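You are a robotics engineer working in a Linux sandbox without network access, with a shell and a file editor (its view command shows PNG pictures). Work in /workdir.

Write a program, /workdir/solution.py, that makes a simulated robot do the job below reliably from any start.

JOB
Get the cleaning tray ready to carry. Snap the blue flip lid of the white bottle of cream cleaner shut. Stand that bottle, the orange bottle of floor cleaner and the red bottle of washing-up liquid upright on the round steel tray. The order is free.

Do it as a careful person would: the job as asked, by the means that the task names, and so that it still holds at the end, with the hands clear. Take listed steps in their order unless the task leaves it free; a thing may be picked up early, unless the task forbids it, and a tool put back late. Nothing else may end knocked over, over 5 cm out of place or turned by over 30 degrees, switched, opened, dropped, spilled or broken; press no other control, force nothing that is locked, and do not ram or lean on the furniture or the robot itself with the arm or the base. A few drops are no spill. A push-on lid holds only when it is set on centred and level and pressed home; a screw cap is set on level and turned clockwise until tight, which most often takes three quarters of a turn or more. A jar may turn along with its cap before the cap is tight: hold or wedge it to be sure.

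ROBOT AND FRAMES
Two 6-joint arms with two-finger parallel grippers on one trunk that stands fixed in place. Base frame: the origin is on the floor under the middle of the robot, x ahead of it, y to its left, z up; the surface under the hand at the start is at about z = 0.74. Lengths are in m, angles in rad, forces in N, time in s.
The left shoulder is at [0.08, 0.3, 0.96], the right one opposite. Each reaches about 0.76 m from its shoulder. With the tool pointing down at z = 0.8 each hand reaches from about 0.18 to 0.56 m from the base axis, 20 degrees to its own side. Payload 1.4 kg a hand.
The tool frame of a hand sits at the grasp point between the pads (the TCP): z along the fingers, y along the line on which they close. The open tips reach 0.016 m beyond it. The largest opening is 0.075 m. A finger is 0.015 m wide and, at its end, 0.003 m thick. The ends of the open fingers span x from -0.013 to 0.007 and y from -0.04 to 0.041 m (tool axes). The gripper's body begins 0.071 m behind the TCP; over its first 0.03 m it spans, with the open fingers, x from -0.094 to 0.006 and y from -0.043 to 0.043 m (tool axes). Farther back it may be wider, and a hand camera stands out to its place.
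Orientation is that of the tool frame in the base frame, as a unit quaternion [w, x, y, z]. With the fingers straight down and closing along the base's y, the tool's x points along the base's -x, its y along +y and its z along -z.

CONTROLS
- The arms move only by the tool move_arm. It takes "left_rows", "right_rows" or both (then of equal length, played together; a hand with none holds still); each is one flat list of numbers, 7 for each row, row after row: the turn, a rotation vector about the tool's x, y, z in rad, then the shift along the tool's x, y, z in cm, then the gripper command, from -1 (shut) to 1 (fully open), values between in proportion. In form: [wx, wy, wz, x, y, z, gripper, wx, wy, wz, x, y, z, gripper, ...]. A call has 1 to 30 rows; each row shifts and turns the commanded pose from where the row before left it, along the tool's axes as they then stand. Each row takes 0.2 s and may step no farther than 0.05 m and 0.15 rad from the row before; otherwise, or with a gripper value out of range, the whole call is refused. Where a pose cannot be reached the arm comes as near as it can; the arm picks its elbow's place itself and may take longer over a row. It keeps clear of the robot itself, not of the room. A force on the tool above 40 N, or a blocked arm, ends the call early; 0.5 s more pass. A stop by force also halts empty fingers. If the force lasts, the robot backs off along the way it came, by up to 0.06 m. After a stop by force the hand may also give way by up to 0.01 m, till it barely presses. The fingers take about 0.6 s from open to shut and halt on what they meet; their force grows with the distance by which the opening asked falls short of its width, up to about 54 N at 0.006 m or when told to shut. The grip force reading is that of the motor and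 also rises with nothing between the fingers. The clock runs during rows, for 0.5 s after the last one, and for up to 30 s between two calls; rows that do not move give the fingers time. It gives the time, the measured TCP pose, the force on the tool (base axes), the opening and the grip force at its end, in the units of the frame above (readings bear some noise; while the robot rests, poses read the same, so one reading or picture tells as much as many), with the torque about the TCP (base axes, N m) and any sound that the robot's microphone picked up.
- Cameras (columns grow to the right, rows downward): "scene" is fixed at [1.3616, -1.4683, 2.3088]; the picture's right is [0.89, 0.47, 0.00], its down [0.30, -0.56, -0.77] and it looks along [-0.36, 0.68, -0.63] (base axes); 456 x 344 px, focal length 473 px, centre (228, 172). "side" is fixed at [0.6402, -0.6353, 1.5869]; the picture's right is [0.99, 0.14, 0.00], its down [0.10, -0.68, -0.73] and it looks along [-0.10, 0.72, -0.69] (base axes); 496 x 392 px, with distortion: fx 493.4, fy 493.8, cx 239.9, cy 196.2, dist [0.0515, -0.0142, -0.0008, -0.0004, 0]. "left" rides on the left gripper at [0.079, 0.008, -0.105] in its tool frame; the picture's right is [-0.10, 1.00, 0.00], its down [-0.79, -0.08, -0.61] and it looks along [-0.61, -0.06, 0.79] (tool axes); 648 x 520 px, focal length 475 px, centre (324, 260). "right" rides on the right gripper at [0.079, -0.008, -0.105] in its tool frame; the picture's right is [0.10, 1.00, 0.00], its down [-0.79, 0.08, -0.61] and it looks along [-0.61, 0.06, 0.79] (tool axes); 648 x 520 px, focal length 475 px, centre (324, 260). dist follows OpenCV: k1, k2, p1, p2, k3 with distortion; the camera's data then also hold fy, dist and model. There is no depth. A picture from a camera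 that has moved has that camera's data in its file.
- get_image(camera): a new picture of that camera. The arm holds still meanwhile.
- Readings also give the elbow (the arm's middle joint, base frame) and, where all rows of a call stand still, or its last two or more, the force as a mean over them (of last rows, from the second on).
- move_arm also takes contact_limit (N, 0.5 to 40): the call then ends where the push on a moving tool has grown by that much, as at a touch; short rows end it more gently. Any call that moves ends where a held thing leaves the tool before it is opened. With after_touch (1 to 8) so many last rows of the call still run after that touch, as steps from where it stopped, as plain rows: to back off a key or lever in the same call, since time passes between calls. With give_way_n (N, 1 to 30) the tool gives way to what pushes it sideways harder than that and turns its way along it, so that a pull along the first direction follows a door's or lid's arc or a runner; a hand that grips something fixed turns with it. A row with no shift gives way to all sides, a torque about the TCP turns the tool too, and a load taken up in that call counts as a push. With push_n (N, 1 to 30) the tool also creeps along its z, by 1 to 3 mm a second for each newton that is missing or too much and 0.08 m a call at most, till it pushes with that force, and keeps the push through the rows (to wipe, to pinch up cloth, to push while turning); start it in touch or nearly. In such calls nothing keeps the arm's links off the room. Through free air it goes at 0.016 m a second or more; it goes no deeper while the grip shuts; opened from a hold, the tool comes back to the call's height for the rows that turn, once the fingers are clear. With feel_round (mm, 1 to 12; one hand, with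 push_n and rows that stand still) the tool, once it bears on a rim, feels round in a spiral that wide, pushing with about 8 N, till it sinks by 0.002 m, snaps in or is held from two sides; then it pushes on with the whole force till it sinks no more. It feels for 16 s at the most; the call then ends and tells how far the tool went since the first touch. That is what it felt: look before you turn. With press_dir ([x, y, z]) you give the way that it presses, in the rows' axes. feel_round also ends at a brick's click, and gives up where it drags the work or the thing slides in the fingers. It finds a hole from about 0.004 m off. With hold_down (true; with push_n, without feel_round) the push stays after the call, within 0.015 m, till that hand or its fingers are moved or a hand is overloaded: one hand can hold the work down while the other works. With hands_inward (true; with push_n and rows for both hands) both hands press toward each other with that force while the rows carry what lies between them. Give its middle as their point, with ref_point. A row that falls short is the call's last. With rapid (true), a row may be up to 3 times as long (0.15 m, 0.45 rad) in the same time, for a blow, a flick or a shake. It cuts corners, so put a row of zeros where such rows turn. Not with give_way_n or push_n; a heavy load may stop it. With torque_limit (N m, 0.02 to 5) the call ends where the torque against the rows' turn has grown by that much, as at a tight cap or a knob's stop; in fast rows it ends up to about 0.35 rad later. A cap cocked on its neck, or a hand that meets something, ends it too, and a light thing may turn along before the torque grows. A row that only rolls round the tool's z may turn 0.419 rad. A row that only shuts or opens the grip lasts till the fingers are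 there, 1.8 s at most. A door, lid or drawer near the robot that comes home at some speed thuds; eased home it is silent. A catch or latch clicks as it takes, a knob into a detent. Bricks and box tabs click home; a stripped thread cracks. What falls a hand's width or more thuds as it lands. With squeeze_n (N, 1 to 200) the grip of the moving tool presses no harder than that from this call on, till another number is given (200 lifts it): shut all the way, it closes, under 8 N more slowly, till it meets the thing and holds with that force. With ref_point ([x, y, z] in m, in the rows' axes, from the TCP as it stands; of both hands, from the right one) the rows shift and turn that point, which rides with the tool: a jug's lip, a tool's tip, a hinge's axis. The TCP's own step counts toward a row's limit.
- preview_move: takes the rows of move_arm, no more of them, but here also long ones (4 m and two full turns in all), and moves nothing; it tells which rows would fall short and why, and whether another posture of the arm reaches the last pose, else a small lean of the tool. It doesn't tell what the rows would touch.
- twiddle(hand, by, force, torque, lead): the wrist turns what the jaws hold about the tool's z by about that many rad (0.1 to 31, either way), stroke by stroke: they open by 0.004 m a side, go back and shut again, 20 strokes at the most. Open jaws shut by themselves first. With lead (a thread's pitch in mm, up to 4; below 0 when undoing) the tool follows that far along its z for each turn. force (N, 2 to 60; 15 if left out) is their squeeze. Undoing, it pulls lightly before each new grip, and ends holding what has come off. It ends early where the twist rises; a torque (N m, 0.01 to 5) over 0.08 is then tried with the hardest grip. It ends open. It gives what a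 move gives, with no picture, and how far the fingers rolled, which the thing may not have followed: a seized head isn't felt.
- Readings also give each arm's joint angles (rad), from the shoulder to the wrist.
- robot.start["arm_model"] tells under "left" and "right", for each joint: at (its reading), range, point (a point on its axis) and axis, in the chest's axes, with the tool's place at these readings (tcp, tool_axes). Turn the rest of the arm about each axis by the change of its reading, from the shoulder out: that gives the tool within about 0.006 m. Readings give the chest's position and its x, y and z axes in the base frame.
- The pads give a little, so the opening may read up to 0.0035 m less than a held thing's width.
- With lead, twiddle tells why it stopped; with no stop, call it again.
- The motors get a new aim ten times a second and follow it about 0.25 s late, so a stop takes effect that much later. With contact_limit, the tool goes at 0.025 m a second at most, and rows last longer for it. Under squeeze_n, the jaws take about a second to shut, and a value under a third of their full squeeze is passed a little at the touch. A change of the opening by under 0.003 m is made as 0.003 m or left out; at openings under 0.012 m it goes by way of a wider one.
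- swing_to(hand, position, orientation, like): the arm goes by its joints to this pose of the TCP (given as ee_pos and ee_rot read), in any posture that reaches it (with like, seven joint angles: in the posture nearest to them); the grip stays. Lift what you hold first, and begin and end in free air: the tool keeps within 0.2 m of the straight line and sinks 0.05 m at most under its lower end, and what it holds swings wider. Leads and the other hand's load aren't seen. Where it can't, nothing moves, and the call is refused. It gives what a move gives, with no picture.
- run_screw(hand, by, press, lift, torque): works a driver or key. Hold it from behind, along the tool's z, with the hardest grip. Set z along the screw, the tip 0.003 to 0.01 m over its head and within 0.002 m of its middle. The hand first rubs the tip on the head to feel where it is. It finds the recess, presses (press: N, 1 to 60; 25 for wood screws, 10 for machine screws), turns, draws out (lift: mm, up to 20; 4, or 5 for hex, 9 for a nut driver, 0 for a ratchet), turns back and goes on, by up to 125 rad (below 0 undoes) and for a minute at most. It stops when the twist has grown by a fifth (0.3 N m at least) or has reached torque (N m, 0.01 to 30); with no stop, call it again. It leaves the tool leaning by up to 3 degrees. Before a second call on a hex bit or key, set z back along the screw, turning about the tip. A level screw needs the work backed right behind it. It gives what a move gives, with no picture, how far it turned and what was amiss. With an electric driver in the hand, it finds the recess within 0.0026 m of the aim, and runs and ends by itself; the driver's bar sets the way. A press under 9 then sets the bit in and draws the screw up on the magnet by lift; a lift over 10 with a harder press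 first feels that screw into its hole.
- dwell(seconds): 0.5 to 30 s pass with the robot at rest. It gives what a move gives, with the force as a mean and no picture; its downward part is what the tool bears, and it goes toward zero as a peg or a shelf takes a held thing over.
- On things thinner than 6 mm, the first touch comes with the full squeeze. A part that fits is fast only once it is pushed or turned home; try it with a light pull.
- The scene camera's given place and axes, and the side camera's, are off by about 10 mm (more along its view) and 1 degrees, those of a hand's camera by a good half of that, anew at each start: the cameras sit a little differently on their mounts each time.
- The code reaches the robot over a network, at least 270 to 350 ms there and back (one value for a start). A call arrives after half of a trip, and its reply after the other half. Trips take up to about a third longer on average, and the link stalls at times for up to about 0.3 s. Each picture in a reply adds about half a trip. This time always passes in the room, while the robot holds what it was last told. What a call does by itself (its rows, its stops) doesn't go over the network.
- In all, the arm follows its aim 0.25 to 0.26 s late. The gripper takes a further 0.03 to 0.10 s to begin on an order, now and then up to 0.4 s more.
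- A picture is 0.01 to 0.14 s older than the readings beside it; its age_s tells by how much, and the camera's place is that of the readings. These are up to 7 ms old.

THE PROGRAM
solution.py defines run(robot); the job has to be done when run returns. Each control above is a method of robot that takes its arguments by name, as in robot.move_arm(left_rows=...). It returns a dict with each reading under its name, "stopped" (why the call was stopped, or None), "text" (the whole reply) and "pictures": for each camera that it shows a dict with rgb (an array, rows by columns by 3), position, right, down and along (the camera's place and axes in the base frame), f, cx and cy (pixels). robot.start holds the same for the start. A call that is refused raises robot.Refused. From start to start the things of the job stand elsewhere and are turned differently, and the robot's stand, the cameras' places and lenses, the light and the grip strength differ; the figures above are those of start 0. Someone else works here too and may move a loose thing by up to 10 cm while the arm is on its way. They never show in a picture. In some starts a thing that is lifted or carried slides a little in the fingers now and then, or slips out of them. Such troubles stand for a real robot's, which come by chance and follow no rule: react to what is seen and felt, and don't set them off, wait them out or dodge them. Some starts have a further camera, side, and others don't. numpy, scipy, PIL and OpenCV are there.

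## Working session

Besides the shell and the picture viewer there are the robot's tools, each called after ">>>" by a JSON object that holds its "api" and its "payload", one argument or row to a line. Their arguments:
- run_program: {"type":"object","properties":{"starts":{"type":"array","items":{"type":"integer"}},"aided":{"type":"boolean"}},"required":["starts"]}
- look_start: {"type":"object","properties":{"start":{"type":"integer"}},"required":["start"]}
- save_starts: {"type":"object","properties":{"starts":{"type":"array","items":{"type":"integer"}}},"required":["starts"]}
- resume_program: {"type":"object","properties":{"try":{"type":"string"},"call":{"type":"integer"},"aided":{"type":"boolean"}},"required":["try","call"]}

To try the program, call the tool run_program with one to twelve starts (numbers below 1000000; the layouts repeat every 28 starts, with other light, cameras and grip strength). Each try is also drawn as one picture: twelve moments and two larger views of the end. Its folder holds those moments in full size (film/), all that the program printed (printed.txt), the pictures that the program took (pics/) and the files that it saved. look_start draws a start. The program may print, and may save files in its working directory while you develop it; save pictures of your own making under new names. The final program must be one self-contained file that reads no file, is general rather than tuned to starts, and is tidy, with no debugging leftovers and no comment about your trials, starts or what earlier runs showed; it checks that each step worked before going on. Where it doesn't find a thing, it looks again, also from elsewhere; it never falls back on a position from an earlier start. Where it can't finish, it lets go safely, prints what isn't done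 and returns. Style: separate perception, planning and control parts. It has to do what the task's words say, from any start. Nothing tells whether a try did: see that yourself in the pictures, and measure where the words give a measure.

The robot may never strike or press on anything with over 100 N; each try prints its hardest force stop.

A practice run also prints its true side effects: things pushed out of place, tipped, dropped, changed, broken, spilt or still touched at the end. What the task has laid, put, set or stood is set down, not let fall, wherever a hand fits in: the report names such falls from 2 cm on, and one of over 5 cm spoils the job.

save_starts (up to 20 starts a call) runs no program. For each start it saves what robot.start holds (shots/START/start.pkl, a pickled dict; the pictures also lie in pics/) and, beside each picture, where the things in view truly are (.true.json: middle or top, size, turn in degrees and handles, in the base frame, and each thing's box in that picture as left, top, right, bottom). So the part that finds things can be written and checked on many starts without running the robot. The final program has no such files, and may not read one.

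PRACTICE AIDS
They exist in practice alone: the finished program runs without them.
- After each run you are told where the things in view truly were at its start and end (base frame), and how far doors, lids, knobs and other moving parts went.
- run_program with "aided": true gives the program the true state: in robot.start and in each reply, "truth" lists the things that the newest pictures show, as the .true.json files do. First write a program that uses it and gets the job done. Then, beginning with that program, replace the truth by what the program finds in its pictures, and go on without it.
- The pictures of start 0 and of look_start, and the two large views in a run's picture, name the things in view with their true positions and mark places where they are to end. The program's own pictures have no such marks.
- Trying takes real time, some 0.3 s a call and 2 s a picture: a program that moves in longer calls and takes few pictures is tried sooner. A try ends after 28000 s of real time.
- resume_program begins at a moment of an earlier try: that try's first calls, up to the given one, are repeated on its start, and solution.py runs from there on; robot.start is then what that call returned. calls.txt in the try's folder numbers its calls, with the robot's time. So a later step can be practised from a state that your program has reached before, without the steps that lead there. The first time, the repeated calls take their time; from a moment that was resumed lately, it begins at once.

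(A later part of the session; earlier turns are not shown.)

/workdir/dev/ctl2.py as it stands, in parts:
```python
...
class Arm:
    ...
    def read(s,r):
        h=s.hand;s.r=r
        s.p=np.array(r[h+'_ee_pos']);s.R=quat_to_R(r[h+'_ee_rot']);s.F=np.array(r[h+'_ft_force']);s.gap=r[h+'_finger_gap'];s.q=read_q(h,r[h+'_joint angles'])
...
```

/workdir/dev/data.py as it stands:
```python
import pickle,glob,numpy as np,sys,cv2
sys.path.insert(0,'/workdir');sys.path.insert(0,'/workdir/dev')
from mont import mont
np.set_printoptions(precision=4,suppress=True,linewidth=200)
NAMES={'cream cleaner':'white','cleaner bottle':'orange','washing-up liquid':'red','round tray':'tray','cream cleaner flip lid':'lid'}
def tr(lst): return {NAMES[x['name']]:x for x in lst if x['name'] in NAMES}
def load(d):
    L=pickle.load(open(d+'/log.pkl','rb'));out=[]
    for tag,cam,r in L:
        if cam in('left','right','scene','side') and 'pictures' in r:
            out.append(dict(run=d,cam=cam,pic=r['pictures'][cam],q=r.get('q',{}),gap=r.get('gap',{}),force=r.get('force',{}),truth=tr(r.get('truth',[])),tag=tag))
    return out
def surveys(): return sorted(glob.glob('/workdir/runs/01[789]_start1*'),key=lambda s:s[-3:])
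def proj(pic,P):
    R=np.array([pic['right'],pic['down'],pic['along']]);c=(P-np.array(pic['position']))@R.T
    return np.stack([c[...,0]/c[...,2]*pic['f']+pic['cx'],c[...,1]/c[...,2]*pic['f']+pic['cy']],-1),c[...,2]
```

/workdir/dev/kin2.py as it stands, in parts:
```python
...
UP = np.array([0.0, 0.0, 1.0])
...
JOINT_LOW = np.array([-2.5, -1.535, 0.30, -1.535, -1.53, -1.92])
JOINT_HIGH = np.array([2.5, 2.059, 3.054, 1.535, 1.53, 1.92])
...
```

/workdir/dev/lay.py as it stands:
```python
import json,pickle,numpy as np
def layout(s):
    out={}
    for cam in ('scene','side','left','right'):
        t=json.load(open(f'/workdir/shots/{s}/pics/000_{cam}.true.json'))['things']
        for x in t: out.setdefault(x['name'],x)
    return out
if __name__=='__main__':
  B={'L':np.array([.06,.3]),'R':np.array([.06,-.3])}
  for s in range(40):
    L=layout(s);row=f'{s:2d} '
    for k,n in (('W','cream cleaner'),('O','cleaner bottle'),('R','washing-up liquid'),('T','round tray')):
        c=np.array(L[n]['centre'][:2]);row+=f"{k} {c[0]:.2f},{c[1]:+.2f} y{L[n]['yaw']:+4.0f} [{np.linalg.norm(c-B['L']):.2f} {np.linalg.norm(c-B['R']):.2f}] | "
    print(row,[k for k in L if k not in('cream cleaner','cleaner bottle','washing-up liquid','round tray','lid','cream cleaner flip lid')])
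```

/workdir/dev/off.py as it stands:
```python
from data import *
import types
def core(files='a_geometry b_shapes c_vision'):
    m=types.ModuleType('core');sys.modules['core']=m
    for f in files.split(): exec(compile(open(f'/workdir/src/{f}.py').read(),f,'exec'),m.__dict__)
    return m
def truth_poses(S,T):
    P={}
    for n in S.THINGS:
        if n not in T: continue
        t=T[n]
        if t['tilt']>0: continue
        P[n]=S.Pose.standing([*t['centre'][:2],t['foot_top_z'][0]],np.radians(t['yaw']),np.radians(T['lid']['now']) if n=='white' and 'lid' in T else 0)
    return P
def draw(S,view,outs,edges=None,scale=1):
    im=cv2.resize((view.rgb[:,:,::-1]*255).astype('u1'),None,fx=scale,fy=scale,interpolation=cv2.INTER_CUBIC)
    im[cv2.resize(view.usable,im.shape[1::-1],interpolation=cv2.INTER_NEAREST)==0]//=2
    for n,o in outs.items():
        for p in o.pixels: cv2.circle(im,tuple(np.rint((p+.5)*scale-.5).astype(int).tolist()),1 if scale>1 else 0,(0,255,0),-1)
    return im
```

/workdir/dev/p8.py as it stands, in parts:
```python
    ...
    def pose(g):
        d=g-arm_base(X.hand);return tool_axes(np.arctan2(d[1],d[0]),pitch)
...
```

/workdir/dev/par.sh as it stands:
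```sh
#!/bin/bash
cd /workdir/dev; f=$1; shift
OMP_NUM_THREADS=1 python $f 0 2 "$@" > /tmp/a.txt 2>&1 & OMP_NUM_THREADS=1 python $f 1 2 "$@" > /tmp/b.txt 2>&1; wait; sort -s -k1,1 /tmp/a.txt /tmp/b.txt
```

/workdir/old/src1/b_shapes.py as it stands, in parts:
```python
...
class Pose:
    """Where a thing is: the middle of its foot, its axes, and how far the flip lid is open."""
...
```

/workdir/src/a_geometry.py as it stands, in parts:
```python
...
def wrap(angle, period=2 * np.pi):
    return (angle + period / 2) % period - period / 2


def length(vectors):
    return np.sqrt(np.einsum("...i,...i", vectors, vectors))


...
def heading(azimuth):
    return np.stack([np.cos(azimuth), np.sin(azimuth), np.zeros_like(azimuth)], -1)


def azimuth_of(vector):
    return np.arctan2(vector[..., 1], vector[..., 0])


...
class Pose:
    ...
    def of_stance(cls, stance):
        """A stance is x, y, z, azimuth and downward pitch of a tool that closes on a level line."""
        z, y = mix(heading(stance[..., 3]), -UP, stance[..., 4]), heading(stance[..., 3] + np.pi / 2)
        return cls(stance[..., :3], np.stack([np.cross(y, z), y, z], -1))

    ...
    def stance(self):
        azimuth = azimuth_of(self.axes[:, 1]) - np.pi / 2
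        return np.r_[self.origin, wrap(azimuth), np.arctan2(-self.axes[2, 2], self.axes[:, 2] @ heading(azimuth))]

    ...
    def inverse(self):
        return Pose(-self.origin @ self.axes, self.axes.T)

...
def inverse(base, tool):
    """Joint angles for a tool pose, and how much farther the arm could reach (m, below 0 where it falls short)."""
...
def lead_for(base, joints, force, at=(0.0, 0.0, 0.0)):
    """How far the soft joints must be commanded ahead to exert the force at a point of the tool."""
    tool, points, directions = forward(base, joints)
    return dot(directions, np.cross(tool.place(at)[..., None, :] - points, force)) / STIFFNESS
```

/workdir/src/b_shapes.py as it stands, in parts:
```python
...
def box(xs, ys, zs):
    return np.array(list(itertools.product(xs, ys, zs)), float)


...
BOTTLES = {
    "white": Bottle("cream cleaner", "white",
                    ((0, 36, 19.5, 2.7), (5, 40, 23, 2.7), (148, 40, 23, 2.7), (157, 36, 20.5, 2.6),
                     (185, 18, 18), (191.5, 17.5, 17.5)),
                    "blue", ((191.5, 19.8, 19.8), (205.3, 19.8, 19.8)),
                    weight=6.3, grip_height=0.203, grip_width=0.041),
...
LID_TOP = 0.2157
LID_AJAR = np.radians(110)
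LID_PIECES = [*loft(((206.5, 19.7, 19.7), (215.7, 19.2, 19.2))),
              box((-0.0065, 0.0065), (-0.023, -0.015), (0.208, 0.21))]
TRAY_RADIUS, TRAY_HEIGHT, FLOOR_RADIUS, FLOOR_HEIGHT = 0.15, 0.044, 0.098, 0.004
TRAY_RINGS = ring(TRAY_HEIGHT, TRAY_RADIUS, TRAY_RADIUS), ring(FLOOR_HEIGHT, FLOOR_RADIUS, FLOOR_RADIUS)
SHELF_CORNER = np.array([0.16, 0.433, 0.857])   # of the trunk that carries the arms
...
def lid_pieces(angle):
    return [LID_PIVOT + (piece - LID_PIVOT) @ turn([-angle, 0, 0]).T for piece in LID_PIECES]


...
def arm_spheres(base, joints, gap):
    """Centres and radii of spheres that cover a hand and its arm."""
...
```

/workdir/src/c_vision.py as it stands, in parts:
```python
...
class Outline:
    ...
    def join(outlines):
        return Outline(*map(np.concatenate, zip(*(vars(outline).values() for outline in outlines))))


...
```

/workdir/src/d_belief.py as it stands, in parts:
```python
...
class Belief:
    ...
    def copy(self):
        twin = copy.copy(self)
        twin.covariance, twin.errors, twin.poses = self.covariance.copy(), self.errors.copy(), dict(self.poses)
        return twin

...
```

```bash
cd /workdir && cat > src/e_plan.py <<'EOF'


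# ======================================================================================
# Planning: clearances
# ======================================================================================

def profile(bottle):
    """Heights, half lengths and half widths of a hull that only narrows upward."""
    heights, lengths, widths = np.array([section[:3] for section in bottle.body + bottle.cap]).T / 1000
    levels = np.linspace(0, heights[-1], 26)
    return levels, *(np.maximum.accumulate(np.interp(levels - 0.006, heights, size)[::-1])[::-1]
                     for size in (lengths, widths))


PROFILES = {name: profile(bottle) for name, bottle in BOTTLES.items()}


def worry(margin, comfort):
    """0 for a comfortable margin, 1 for none, and steeply more below that."""
    return np.maximum(1 - margin / comfort, 0) ** 3


def gap_to_bottle(name, pose, spheres):
    centres, radii = spheres
    x, y, z = np.moveaxis((centres - pose.origin[..., None, :]) @ pose.axes, -1, 0)
    levels, lengths, widths = PROFILES[name]
    width = np.interp(z, levels, widths)
    beside = np.sqrt(np.maximum(np.abs(x) - np.interp(z, levels, lengths) + width, 0) ** 2 + y ** 2) - width
    beyond = np.maximum(z - levels[-1], -z)
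    distance = np.where((beside > 0) & (beyond > 0), np.sqrt(beside ** 2 + beyond ** 2), np.maximum(beside, beyond))
    if pose.lid > LID_NEARLY_SHUT:
        middle = pose.place(lid_pieces(pose.lid)[0].mean(0))
        distance = np.minimum(distance, length(centres - middle[..., None, :]) - 0.02)
    return (distance - radii).min(-1)


def gap_to_shelf(spheres):
    centres, radii = spheres
    outside = np.stack([centres[..., 0], np.abs(centres[..., 1]), centres[..., 2]], -1) - SHELF_CORNER
    return (length(np.maximum(outside, 0)) + np.minimum(outside.max(-1), 0) - radii).min(-1)


def gap_to_idle_arm(stance, hand, spheres):
    """An arm at its lookout is taken as a thick upright wall from its base to its hand."""
    centres, radii = spheres
    span = (stance[:3] + 0.05 * heading(stance[3]) - BASE[hand])[:2]
    relative = (centres - BASE[hand])[..., :2]
    along = np.clip(relative @ span / (span @ span), 0, 1)
    return (length(relative - along[..., None] * span) - 0.07 - radii).min(-1)


def footprint(name, pose):
    """Three spheres in a row that make up a bottle's cross-section."""
    _, (half_length, *_), (half_width, *_) = PROFILES[name]
    return pose.place([[k * (half_length - half_width), 0, 0.05] for k in (-1, 0, 1)]), half_width


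def radial_span(name, pose, tray):
    """The least and the greatest distance of a bottle's foot from the tray's axis."""
    centres, radius = footprint(name, pose)
    away = length((centres - tray.origin)[..., :2])
    return away.min(-1) - radius, away.max(-1) + radius


def reach_out(base, stance, gap, load=0.0):
    """The spheres of an arm in a stance, and the worry about its reach, its joints' stops and the trunk."""
    joints, spare = inverse(base, Pose.of_stance(stance))
    command = joints + lead_for(base, joints, load * UP) if load else joints
    room = np.minimum(np.minimum(joints, command) - JOINT_LOW, JOINT_HIGH - np.maximum(joints, command))
    room[..., 2] = JOINT_HIGH[2] - joints[..., 2]
    centres, radii = arm_spheres(base, joints, gap)
    return (centres, radii), (worry(spare + 0.001, 0.02) + worry(room.min(-1) - 0.02, 0.2)
                              + worry(gap_to_shelf((centres, radii)) - 0.01, 0.03))


class Worktop:
    """The part of the table that is known to be there: what the things spanned when first seen."""

    def __init__(self, poses):
        points = [poses[name].origin for name in BOTTLES] + list(poses["tray"].place(TRAY_RINGS[1][::4]))
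        self.corners = cv2.convexHull(np.array(points, np.float32)[:, :2].copy())[:, 0]
        sides = np.roll(self.corners, -1, 0) - self.corners
        self.normals = sides[:, ::-1] * [1, -1] / length(sides)[:, None]
        self.low, self.high = self.corners.min(0), self.corners.max(0)

    def inset(self, points):
        return (dot(self.corners, self.normals) - points[..., :2] @ self.normals.T).min(-1)


def evolve(cost, low, high, size, rounds, seeds=()):
    """Differential evolution over a box. Gives the best genes and their cost."""
    rng = np.random.default_rng(0)
    genes = rng.uniform(low, high, (size, len(low)))
    genes[:len(seeds)] = np.reshape(seeds, (-1, len(low)))
    values = cost(genes)
    for _ in range(rounds):
        first, second = genes[rng.integers(size, size=(2, size))]
        leader = genes[np.argsort(values)[rng.integers(size // 8, size=size)]]
        mutant = genes + rng.uniform(0.3, 0.9, (size, 1)) * (leader - genes + first - second)
        trial = np.where(rng.random(genes.shape) < rng.uniform(0.2, 1.2, (size, 1)), mutant, genes).clip(low, high)
        tried = cost(trial)
        better = tried < values
        genes[better], values[better] = trial[better], tried[better]
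    return genes[values.argmin()], values.min()


# ======================================================================================
# Planning: which bottle goes where, and how it is held
# ======================================================================================

OPEN_TO_TAKE, OPEN_TO_LEAVE = 0.026, 0.016   # the fingers' opening beyond a cap's width
STEEPEST_GRIP = 0.8
RELAY_COST = 0.5


def base_of(side):
    return np.where(np.asarray(side)[..., None] > 0, BASE["left"], BASE["right"])


def hand_of(side):
    return "left" if side > 0 else "right"


def bearing(base, point):
    return azimuth_of(point - base)


def stance_at(point, azimuth, pitch):
    return np.stack(np.broadcast_arrays(*np.moveaxis(point, -1, 0), azimuth, pitch), -1)


def grip_stance(name, foot, azimuth, pitch):
    return stance_at(foot + BOTTLES[name].grip_height * UP, azimuth, pitch)


def backed_off(stance, back=0.04, up=0.015):
    return stance_at(stance[..., :3] - back * heading(stance[..., 3]) + up * UP, stance[..., 3], stance[..., 4])


def ease_of_taking(name, poses, base, stance):
    """The worry about taking a bottle in a stance: for the arm alone, and for each other bottle as it stands."""
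    bottle = BOTTLES[name]
    (at, own), (before, _) = (reach_out(base, where, bottle.grip_width + OPEN_TO_TAKE, bottle.weight)
                              for where in (stance, backed_off(stance)))
    both = np.concatenate([at[0], before[0]], -2), np.tile(at[1], 2)
    own = own + 0.03 * wrap(stance[..., 3] - bearing(base, stance[..., :3])) ** 2
    if poses[name].lid > LID_NEARLY_SHUT:
        own = own + 2 * np.sin(stance[..., 3] - poses[name].yaw - np.pi / 2) ** 2 \
            + 3 * (np.sin(stance[..., 3] - poses[name].yaw) < 0)
    return own, {other: worry(gap_to_bottle(other, poses[other], both), 0.02) for other in BOTTLES if other != name}


class Transfer:
    """A bottle taken by a hand and stood at a goal; or arrays of candidates for that."""

    def __init__(self, name, poses, side, goal, pick_azimuth, place_azimuth, pitch):
        self.name, self.side, self.goal = name, side, goal
        self.pick = grip_stance(name, poses[name].origin, pick_azimuth, pitch)
        self.place = grip_stance(name, goal.origin, place_azimuth, pitch)
        bottle, base = BOTTLES[name], base_of(side)
        self.pick_worry, self.pick_crowding = ease_of_taking(name, poses, base, self.pick)
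        self.spheres, own = reach_out(base, self.place, bottle.grip_width + OPEN_TO_LEAVE, bottle.weight)
        self.place_worry = own + 0.05 * wrap(place_azimuth - bearing(base, goal.origin)) ** 2 + 0.1 * (pitch - 0.35) ** 2
        self.footprint = footprint(name, goal)

    def crowding(self, other, pose, comfort=0.024):
        """The worry about standing the bottle at its goal while another one has that pose."""
        return worry(gap_to_bottle(other, pose, self.spheres), 0.02) + worry(gap_to_bottle(other, pose, self.footprint), comfort)


def delivery(name, poses, genes):
    """The transfer onto the tray for the genes: slot x and y, yaw, the hand's swivel, its pitch, and which hand."""
    x, y, yaw, swivel, pitch, side = np.moveaxis(genes, -1, 0)
    foot = poses["tray"].origin + np.stack([x, y, FLOOR_HEIGHT + 0 * x], -1)
    place, straight = bearing(base_of(side), foot) + swivel, bearing(base_of(side), poses[name].origin)
    pick = straight + wrap(place - (yaw - poses[name].yaw) - straight, np.pi)
    goal = Pose.standing(foot, poses[name].yaw + place - pick)
    return Transfer(name, poses, side, goal, pick, place, pitch)


DELIVERY_LOW = np.array([-0.08, -0.08, -np.pi, -0.8, 0.0, -1])
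DELIVERY_HIGH = np.array([0.08, 0.08, np.pi, 0.8, STEEPEST_GRIP, 1])


def plan_deliveries(poses, waiting, relays, earlier):
    """Slots and an order for the waiting bottles. Gives each one's genes, the first one,
    whether that must be stood somewhere else on the way, and the plan's cost."""
    side, swivel, pitch = (grid.ravel() for grid in np.meshgrid((-1, 1), np.linspace(-1.2, 1.2, 17), np.linspace(0, STEEPEST_GRIP, 7)))
    access = {name: ease_of_taking(name, poses, base_of(side), grip_stance(
        name, poses[name].origin, bearing(base_of(side), poses[name].origin) + swivel, pitch)) for name in waiting}
    orders = list(itertools.permutations(waiting))

    def pick_costs(move, gone):
        own, crowding = access[move.name]
        standing = [other for other in crowding if other not in gone]
        return (move.pick_worry + sum(move.pick_crowding[other] for other in standing),
                RELAY_COST * (1 + relays[move.name]) + np.min(own + sum(crowding[other] for other in standing)))

    def costs(genes):
        moves = {name: delivery(name, poses, genes[..., 6 * k:6 * k + 6]) for k, name in enumerate(waiting)}
        pairs = [(name, other) for name in waiting for other in BOTTLES if other != name]
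        before = {(name, other): moves[name].crowding(other, poses[other]) for name, other in pairs}
        after = {(name, other): moves[name].crowding(other, moves[other].goal) for name, other in pairs if other in moves}
        alone = sum(move.place_worry + worry(FLOOR_RADIUS + 0.005 - radial_span(name, move.goal, poses["tray"])[1], 0.018)
                    for name, move in moves.items())
        totals = []
        for order in orders:
            gone = {name: order[:k] for k, name in enumerate(order)}
            totals.append(alone + sum(np.minimum(*pick_costs(moves[name], gone[name])) for name in order)
                          + sum((after if other in gone[name] else before)[name, other] for name, other in pairs))
        return np.array(totals)

    seeds = [np.concatenate([earlier[name] for name in waiting])] if earlier.keys() >= set(waiting) else []
    genes, cost = evolve(lambda genes: costs(genes).min(0), np.tile(DELIVERY_LOW, len(waiting)),
                         np.tile(DELIVERY_HIGH, len(waiting)), SIZE * len(waiting), ROUNDS * len(waiting), seeds)
    plan = dict(zip(waiting, genes.reshape(-1, 6)))
    first = orders[costs(genes).argmin()][0]
    direct, relayed = pick_costs(delivery(first, poses, plan[first]), ())
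    return plan, first, relayed < direct, cost
SIZE,ROUNDS=60,60
EOF
python - <<'EOF'
p='/workdir/src/b_shapes.py';s=open(p).read()
s=s.replace('''LID_AJAR = np.radians(110)
''','''LID_AJAR, LID_NEARLY_SHUT = np.radians(110), np.radians(15)
''')
open(p,'w').write(s)
EOF
cat > dev/t15.py <<'EOF'
from off import *
from lay import layout
import time
S=core('a_geometry b_shapes c_vision d_belief e_plan')
def poses_of(s):
    L=layout(s);return {v:S.Pose.standing([*L[k]['centre'][:2],.74],np.radians(L[k]['yaw'])) for k,v in NAMES.items() if v!='lid'}
if __name__=='__main__':
  for s in range(28)[int(sys.argv[1])::int(sys.argv[2])]:
    P=poses_of(s);row=f'{s:02d}'
    for S.SIZE,S.ROUNDS in eval(sys.argv[3]):
        t0=time.time();plan,first,rel,c=S.plan_deliveries(P,list(S.BOTTLES),dict.fromkeys(S.BOTTLES,0),{});row+=f' | {c:.2f} {first[0]}{"*" if rel else " "} {time.time()-t0:.0f}s'
    M={n:S.delivery(n,P,g) for n,g in plan.items()}
    row+=' gaps '+str([int(1000*S.gap_to_bottle(a,M[a].goal,M[b].footprint)) for a,b in S.itertools.combinations(M,2)])+' wall '+str([int(98-1000*S.radial_span(n,m.goal,P['tray'])[1]) for n,m in M.items()])
    row+=' '+' '.join(f"{n[0]}:{S.hand_of(m.side)[0]} p{np.degrees(m.pick[4]):.0f} pk{m.pick_worry:.1f} pl{m.place_worry:.2f}" for n,m in M.items())
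    print(row,flush=True)
EOF
dev/par.sh t15.py '[(30,40),(60,30),(60,80)]'
```

```text
00 | 0.13 w  2s | 0.08 w  2s | 0.01 w  7s gaps [24, 22, 23] wall [11, 12, 12] w:r p20 pk0.0 pl0.00 o:r p20 pk0.0 pl0.00 r:l p8 pk0.0 pl0.01
01 | 1.17 w  2s | 1.64 w  2s | 1.09 w  7s gaps [27, 11, 14] wall [9, 7, 4] w:r p0 pk0.0 pl0.08 o:r p0 pk0.0 pl0.10 r:r p12 pk1296.6 pl0.00
02 | 0.94 r  2s | 0.72 o  3s | 0.58 o  7s gaps [12, 14, 22] wall [3, 8, 7] w:l p22 pk0.0 pl0.00 o:l p0 pk0.0 pl0.10 r:l p1 pk0.0 pl0.06
03 | 0.52 w  2s | 0.63 w  3s | 0.53 r* 7s gaps [20, 20, 31] wall [8, 10, 12] w:r p5 pk0.0 pl0.01 o:r p12 pk0.0 pl0.00 r:r p12 pk320.8 pl0.00
04 | 0.04 o  2s | 0.10 o  3s | 0.06 o  7s gaps [16, 21, 30] wall [10, 12, 13] w:l p24 pk0.0 pl0.00 o:l p12 pk0.0 pl0.01 r:l p20 pk0.0 pl0.01
05 | 0.48 w  2s | 0.55 r  3s | 0.34 o  7s gaps [17, 15, 22] wall [5, 7, 6] w:l p6 pk0.0 pl0.01 o:r p0 pk0.0 pl0.06 r:l p1 pk0.0 pl0.01
06 | 0.09 o  2s | 0.41 o  3s | 0.08 o  6s gaps [21, 30, 19] wall [10, 14, 7] w:r p12 pk0.0 pl0.00 o:l p13 pk0.0 pl0.01 r:l p15 pk0.0 pl0.00
07 | 0.70 w  2s | 0.97 w  3s | 0.71 w  7s gaps [22, 17, 15] wall [8, 9, 6] w:r p2 pk0.0 pl0.02 o:r p0 pk0.0 pl0.04 r:r p20 pk5561.3 pl0.00
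08 | 0.06 o  2s | 0.31 o  3s | 0.09 o  7s gaps [19, 18, 21] wall [7, 18, 10] w:l p10 pk0.0 pl0.00 o:l p4 pk0.0 pl0.01 r:l p19 pk0.0 pl0.01
09 | 0.04 w  2s | 0.13 r  3s | 0.03 r  7s gaps [21, 25, 22] wall [12, 12, 13] w:r p8 pk0.0 pl0.00 o:r p12 pk0.0 pl0.00 r:r p1 pk0.0 pl0.01
10 | 0.09 o  2s | 0.10 r  3s | 0.05 o  7s gaps [23, 29, 21] wall [10, 11, 11] w:r p16 pk0.0 pl0.00 o:l p8 pk0.0 pl0.01 r:l p14 pk0.0 pl0.00
11 | 0.90 w  2s | 2.08 o  3s | 0.81 o  7s gaps [11, 12, 25] wall [1, 5, 10] w:r p18 pk0.0 pl0.00 o:r p0 pk0.0 pl0.11 r:r p0 pk0.0 pl0.08
12 | 0.54 w  2s | 0.68 r* 3s | 0.53 r* 7s gaps [21, 28, 21] wall [16, 9, 12] w:r p11 pk0.0 pl0.01 o:r p12 pk0.0 pl0.01 r:r p2 pk495.5 pl0.01
13 | 0.14 r  2s | 0.16 r  3s | 0.03 o  7s gaps [24, 30, 28] wall [10, 11, 13] w:l p17 pk0.0 pl0.00 o:l p15 pk0.0 pl0.00 r:l p29 pk0.0 pl0.00
14 | 0.06 o  2s | 0.17 r  2s | 0.11 o  6s gaps [22, 24, 30] wall [9, 8, 11] w:l p18 pk0.0 pl0.01 o:l p17 pk0.0 pl0.00 r:l p23 pk0.0 pl0.01
15 | 0.01 o  2s | 0.06 o  2s | 0.03 o  7s gaps [23, 26, 21] wall [9, 13, 11] w:l p18 pk0.0 pl0.00 o:l p0 pk0.0 pl0.01 r:l p22 pk0.0 pl0.00
16 | 0.57 o  2s | 0.56 o  2s | 0.27 o  7s gaps [15, 16, 19] wall [6, 8, 8] w:l p11 pk0.0 pl0.01 o:l p0 pk0.0 pl0.05 r:l p1 pk0.0 pl0.03
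17 | 0.51 w  2s | 0.46 w  3s | 0.09 w  7s gaps [21, 19, 18] wall [10, 10, 8] w:r p1 pk0.0 pl0.02 o:r p0 pk0.0 pl0.02 r:r p16 pk0.0 pl0.00
18 | 0.80 w  2s | 1.43 o  3s | 0.59 o  7s gaps [31, 13, 11] wall [6, 6, 6] w:l p0 pk0.0 pl0.06 o:r p0 pk0.0 pl0.13 r:r p14 pk0.0 pl0.01
19 | 0.03 w  2s | 0.44 o  3s | 0.06 o  7s gaps [23, 20, 26] wall [9, 9, 13] w:r p5 pk0.0 pl0.01 o:r p5 pk0.0 pl0.01 r:l p11 pk0.0 pl0.01
20 | 0.41 r  2s | 0.07 r  2s | 0.01 o  7s gaps [24, 22, 29] wall [12, 12, 12] w:l p9 pk0.0 pl0.00 o:l p18 pk0.0 pl0.00 r:l p21 pk0.0 pl0.00
21 | 0.66 o  2s | 0.70 w  3s | 0.65 w  7s gaps [24, 24, 24] wall [13, 15, 12] w:r p18 pk0.0 pl0.00 o:r p0 pk0.1 pl0.01 r:r p17 pk296.9 pl0.00
22 | 1.07 w  2s | 2.14 w  3s | 1.10 w  7s gaps [21, 13, 12] wall [7, 8, 3] w:r p0 pk0.0 pl0.05 o:r p0 pk0.0 pl0.13 r:r p7 pk790.3 pl0.01
23 | 0.75 w  2s | 1.12 o  2s | 0.62 w  7s gaps [18, 15, 14] wall [4, 5, 5] w:r p0 pk0.0 pl0.09 o:l p0 pk0.0 pl0.09 r:l p13 pk0.0 pl0.01
24 | 0.70 o  2s | 0.76 w* 2s | 0.62 w* 6s gaps [25, 19, 17] wall [10, 10, 8] w:l p0 pk450.6 pl0.02 o:l p0 pk0.0 pl0.03 r:l p20 pk0.0 pl0.01
25 | 0.54 w  2s | 0.57 w  2s | 0.51 w  6s gaps [22, 22, 24] wall [14, 11, 12] w:r p9 pk0.0 pl0.00 o:r p19 pk0.0 pl0.00 r:r p19 pk1588.3 pl0.00
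26 | 0.57 w  2s | 0.07 w  3s | 0.01 w  7s gaps [23, 27, 26] wall [12, 11, 14] w:r p18 pk0.0 pl0.00 o:r p21 pk0.0 pl0.00 r:l p11 pk0.0 pl0.00
27 | 0.03 o  2s | 0.22 o  2s | 0.14 w  7s gaps [17, 21, 17] wall [17, 9, 9] w:r p4 pk0.0 pl0.05 o:r p5 pk0.0 pl0.01 r:r p18 pk0.0 pl0.00
```

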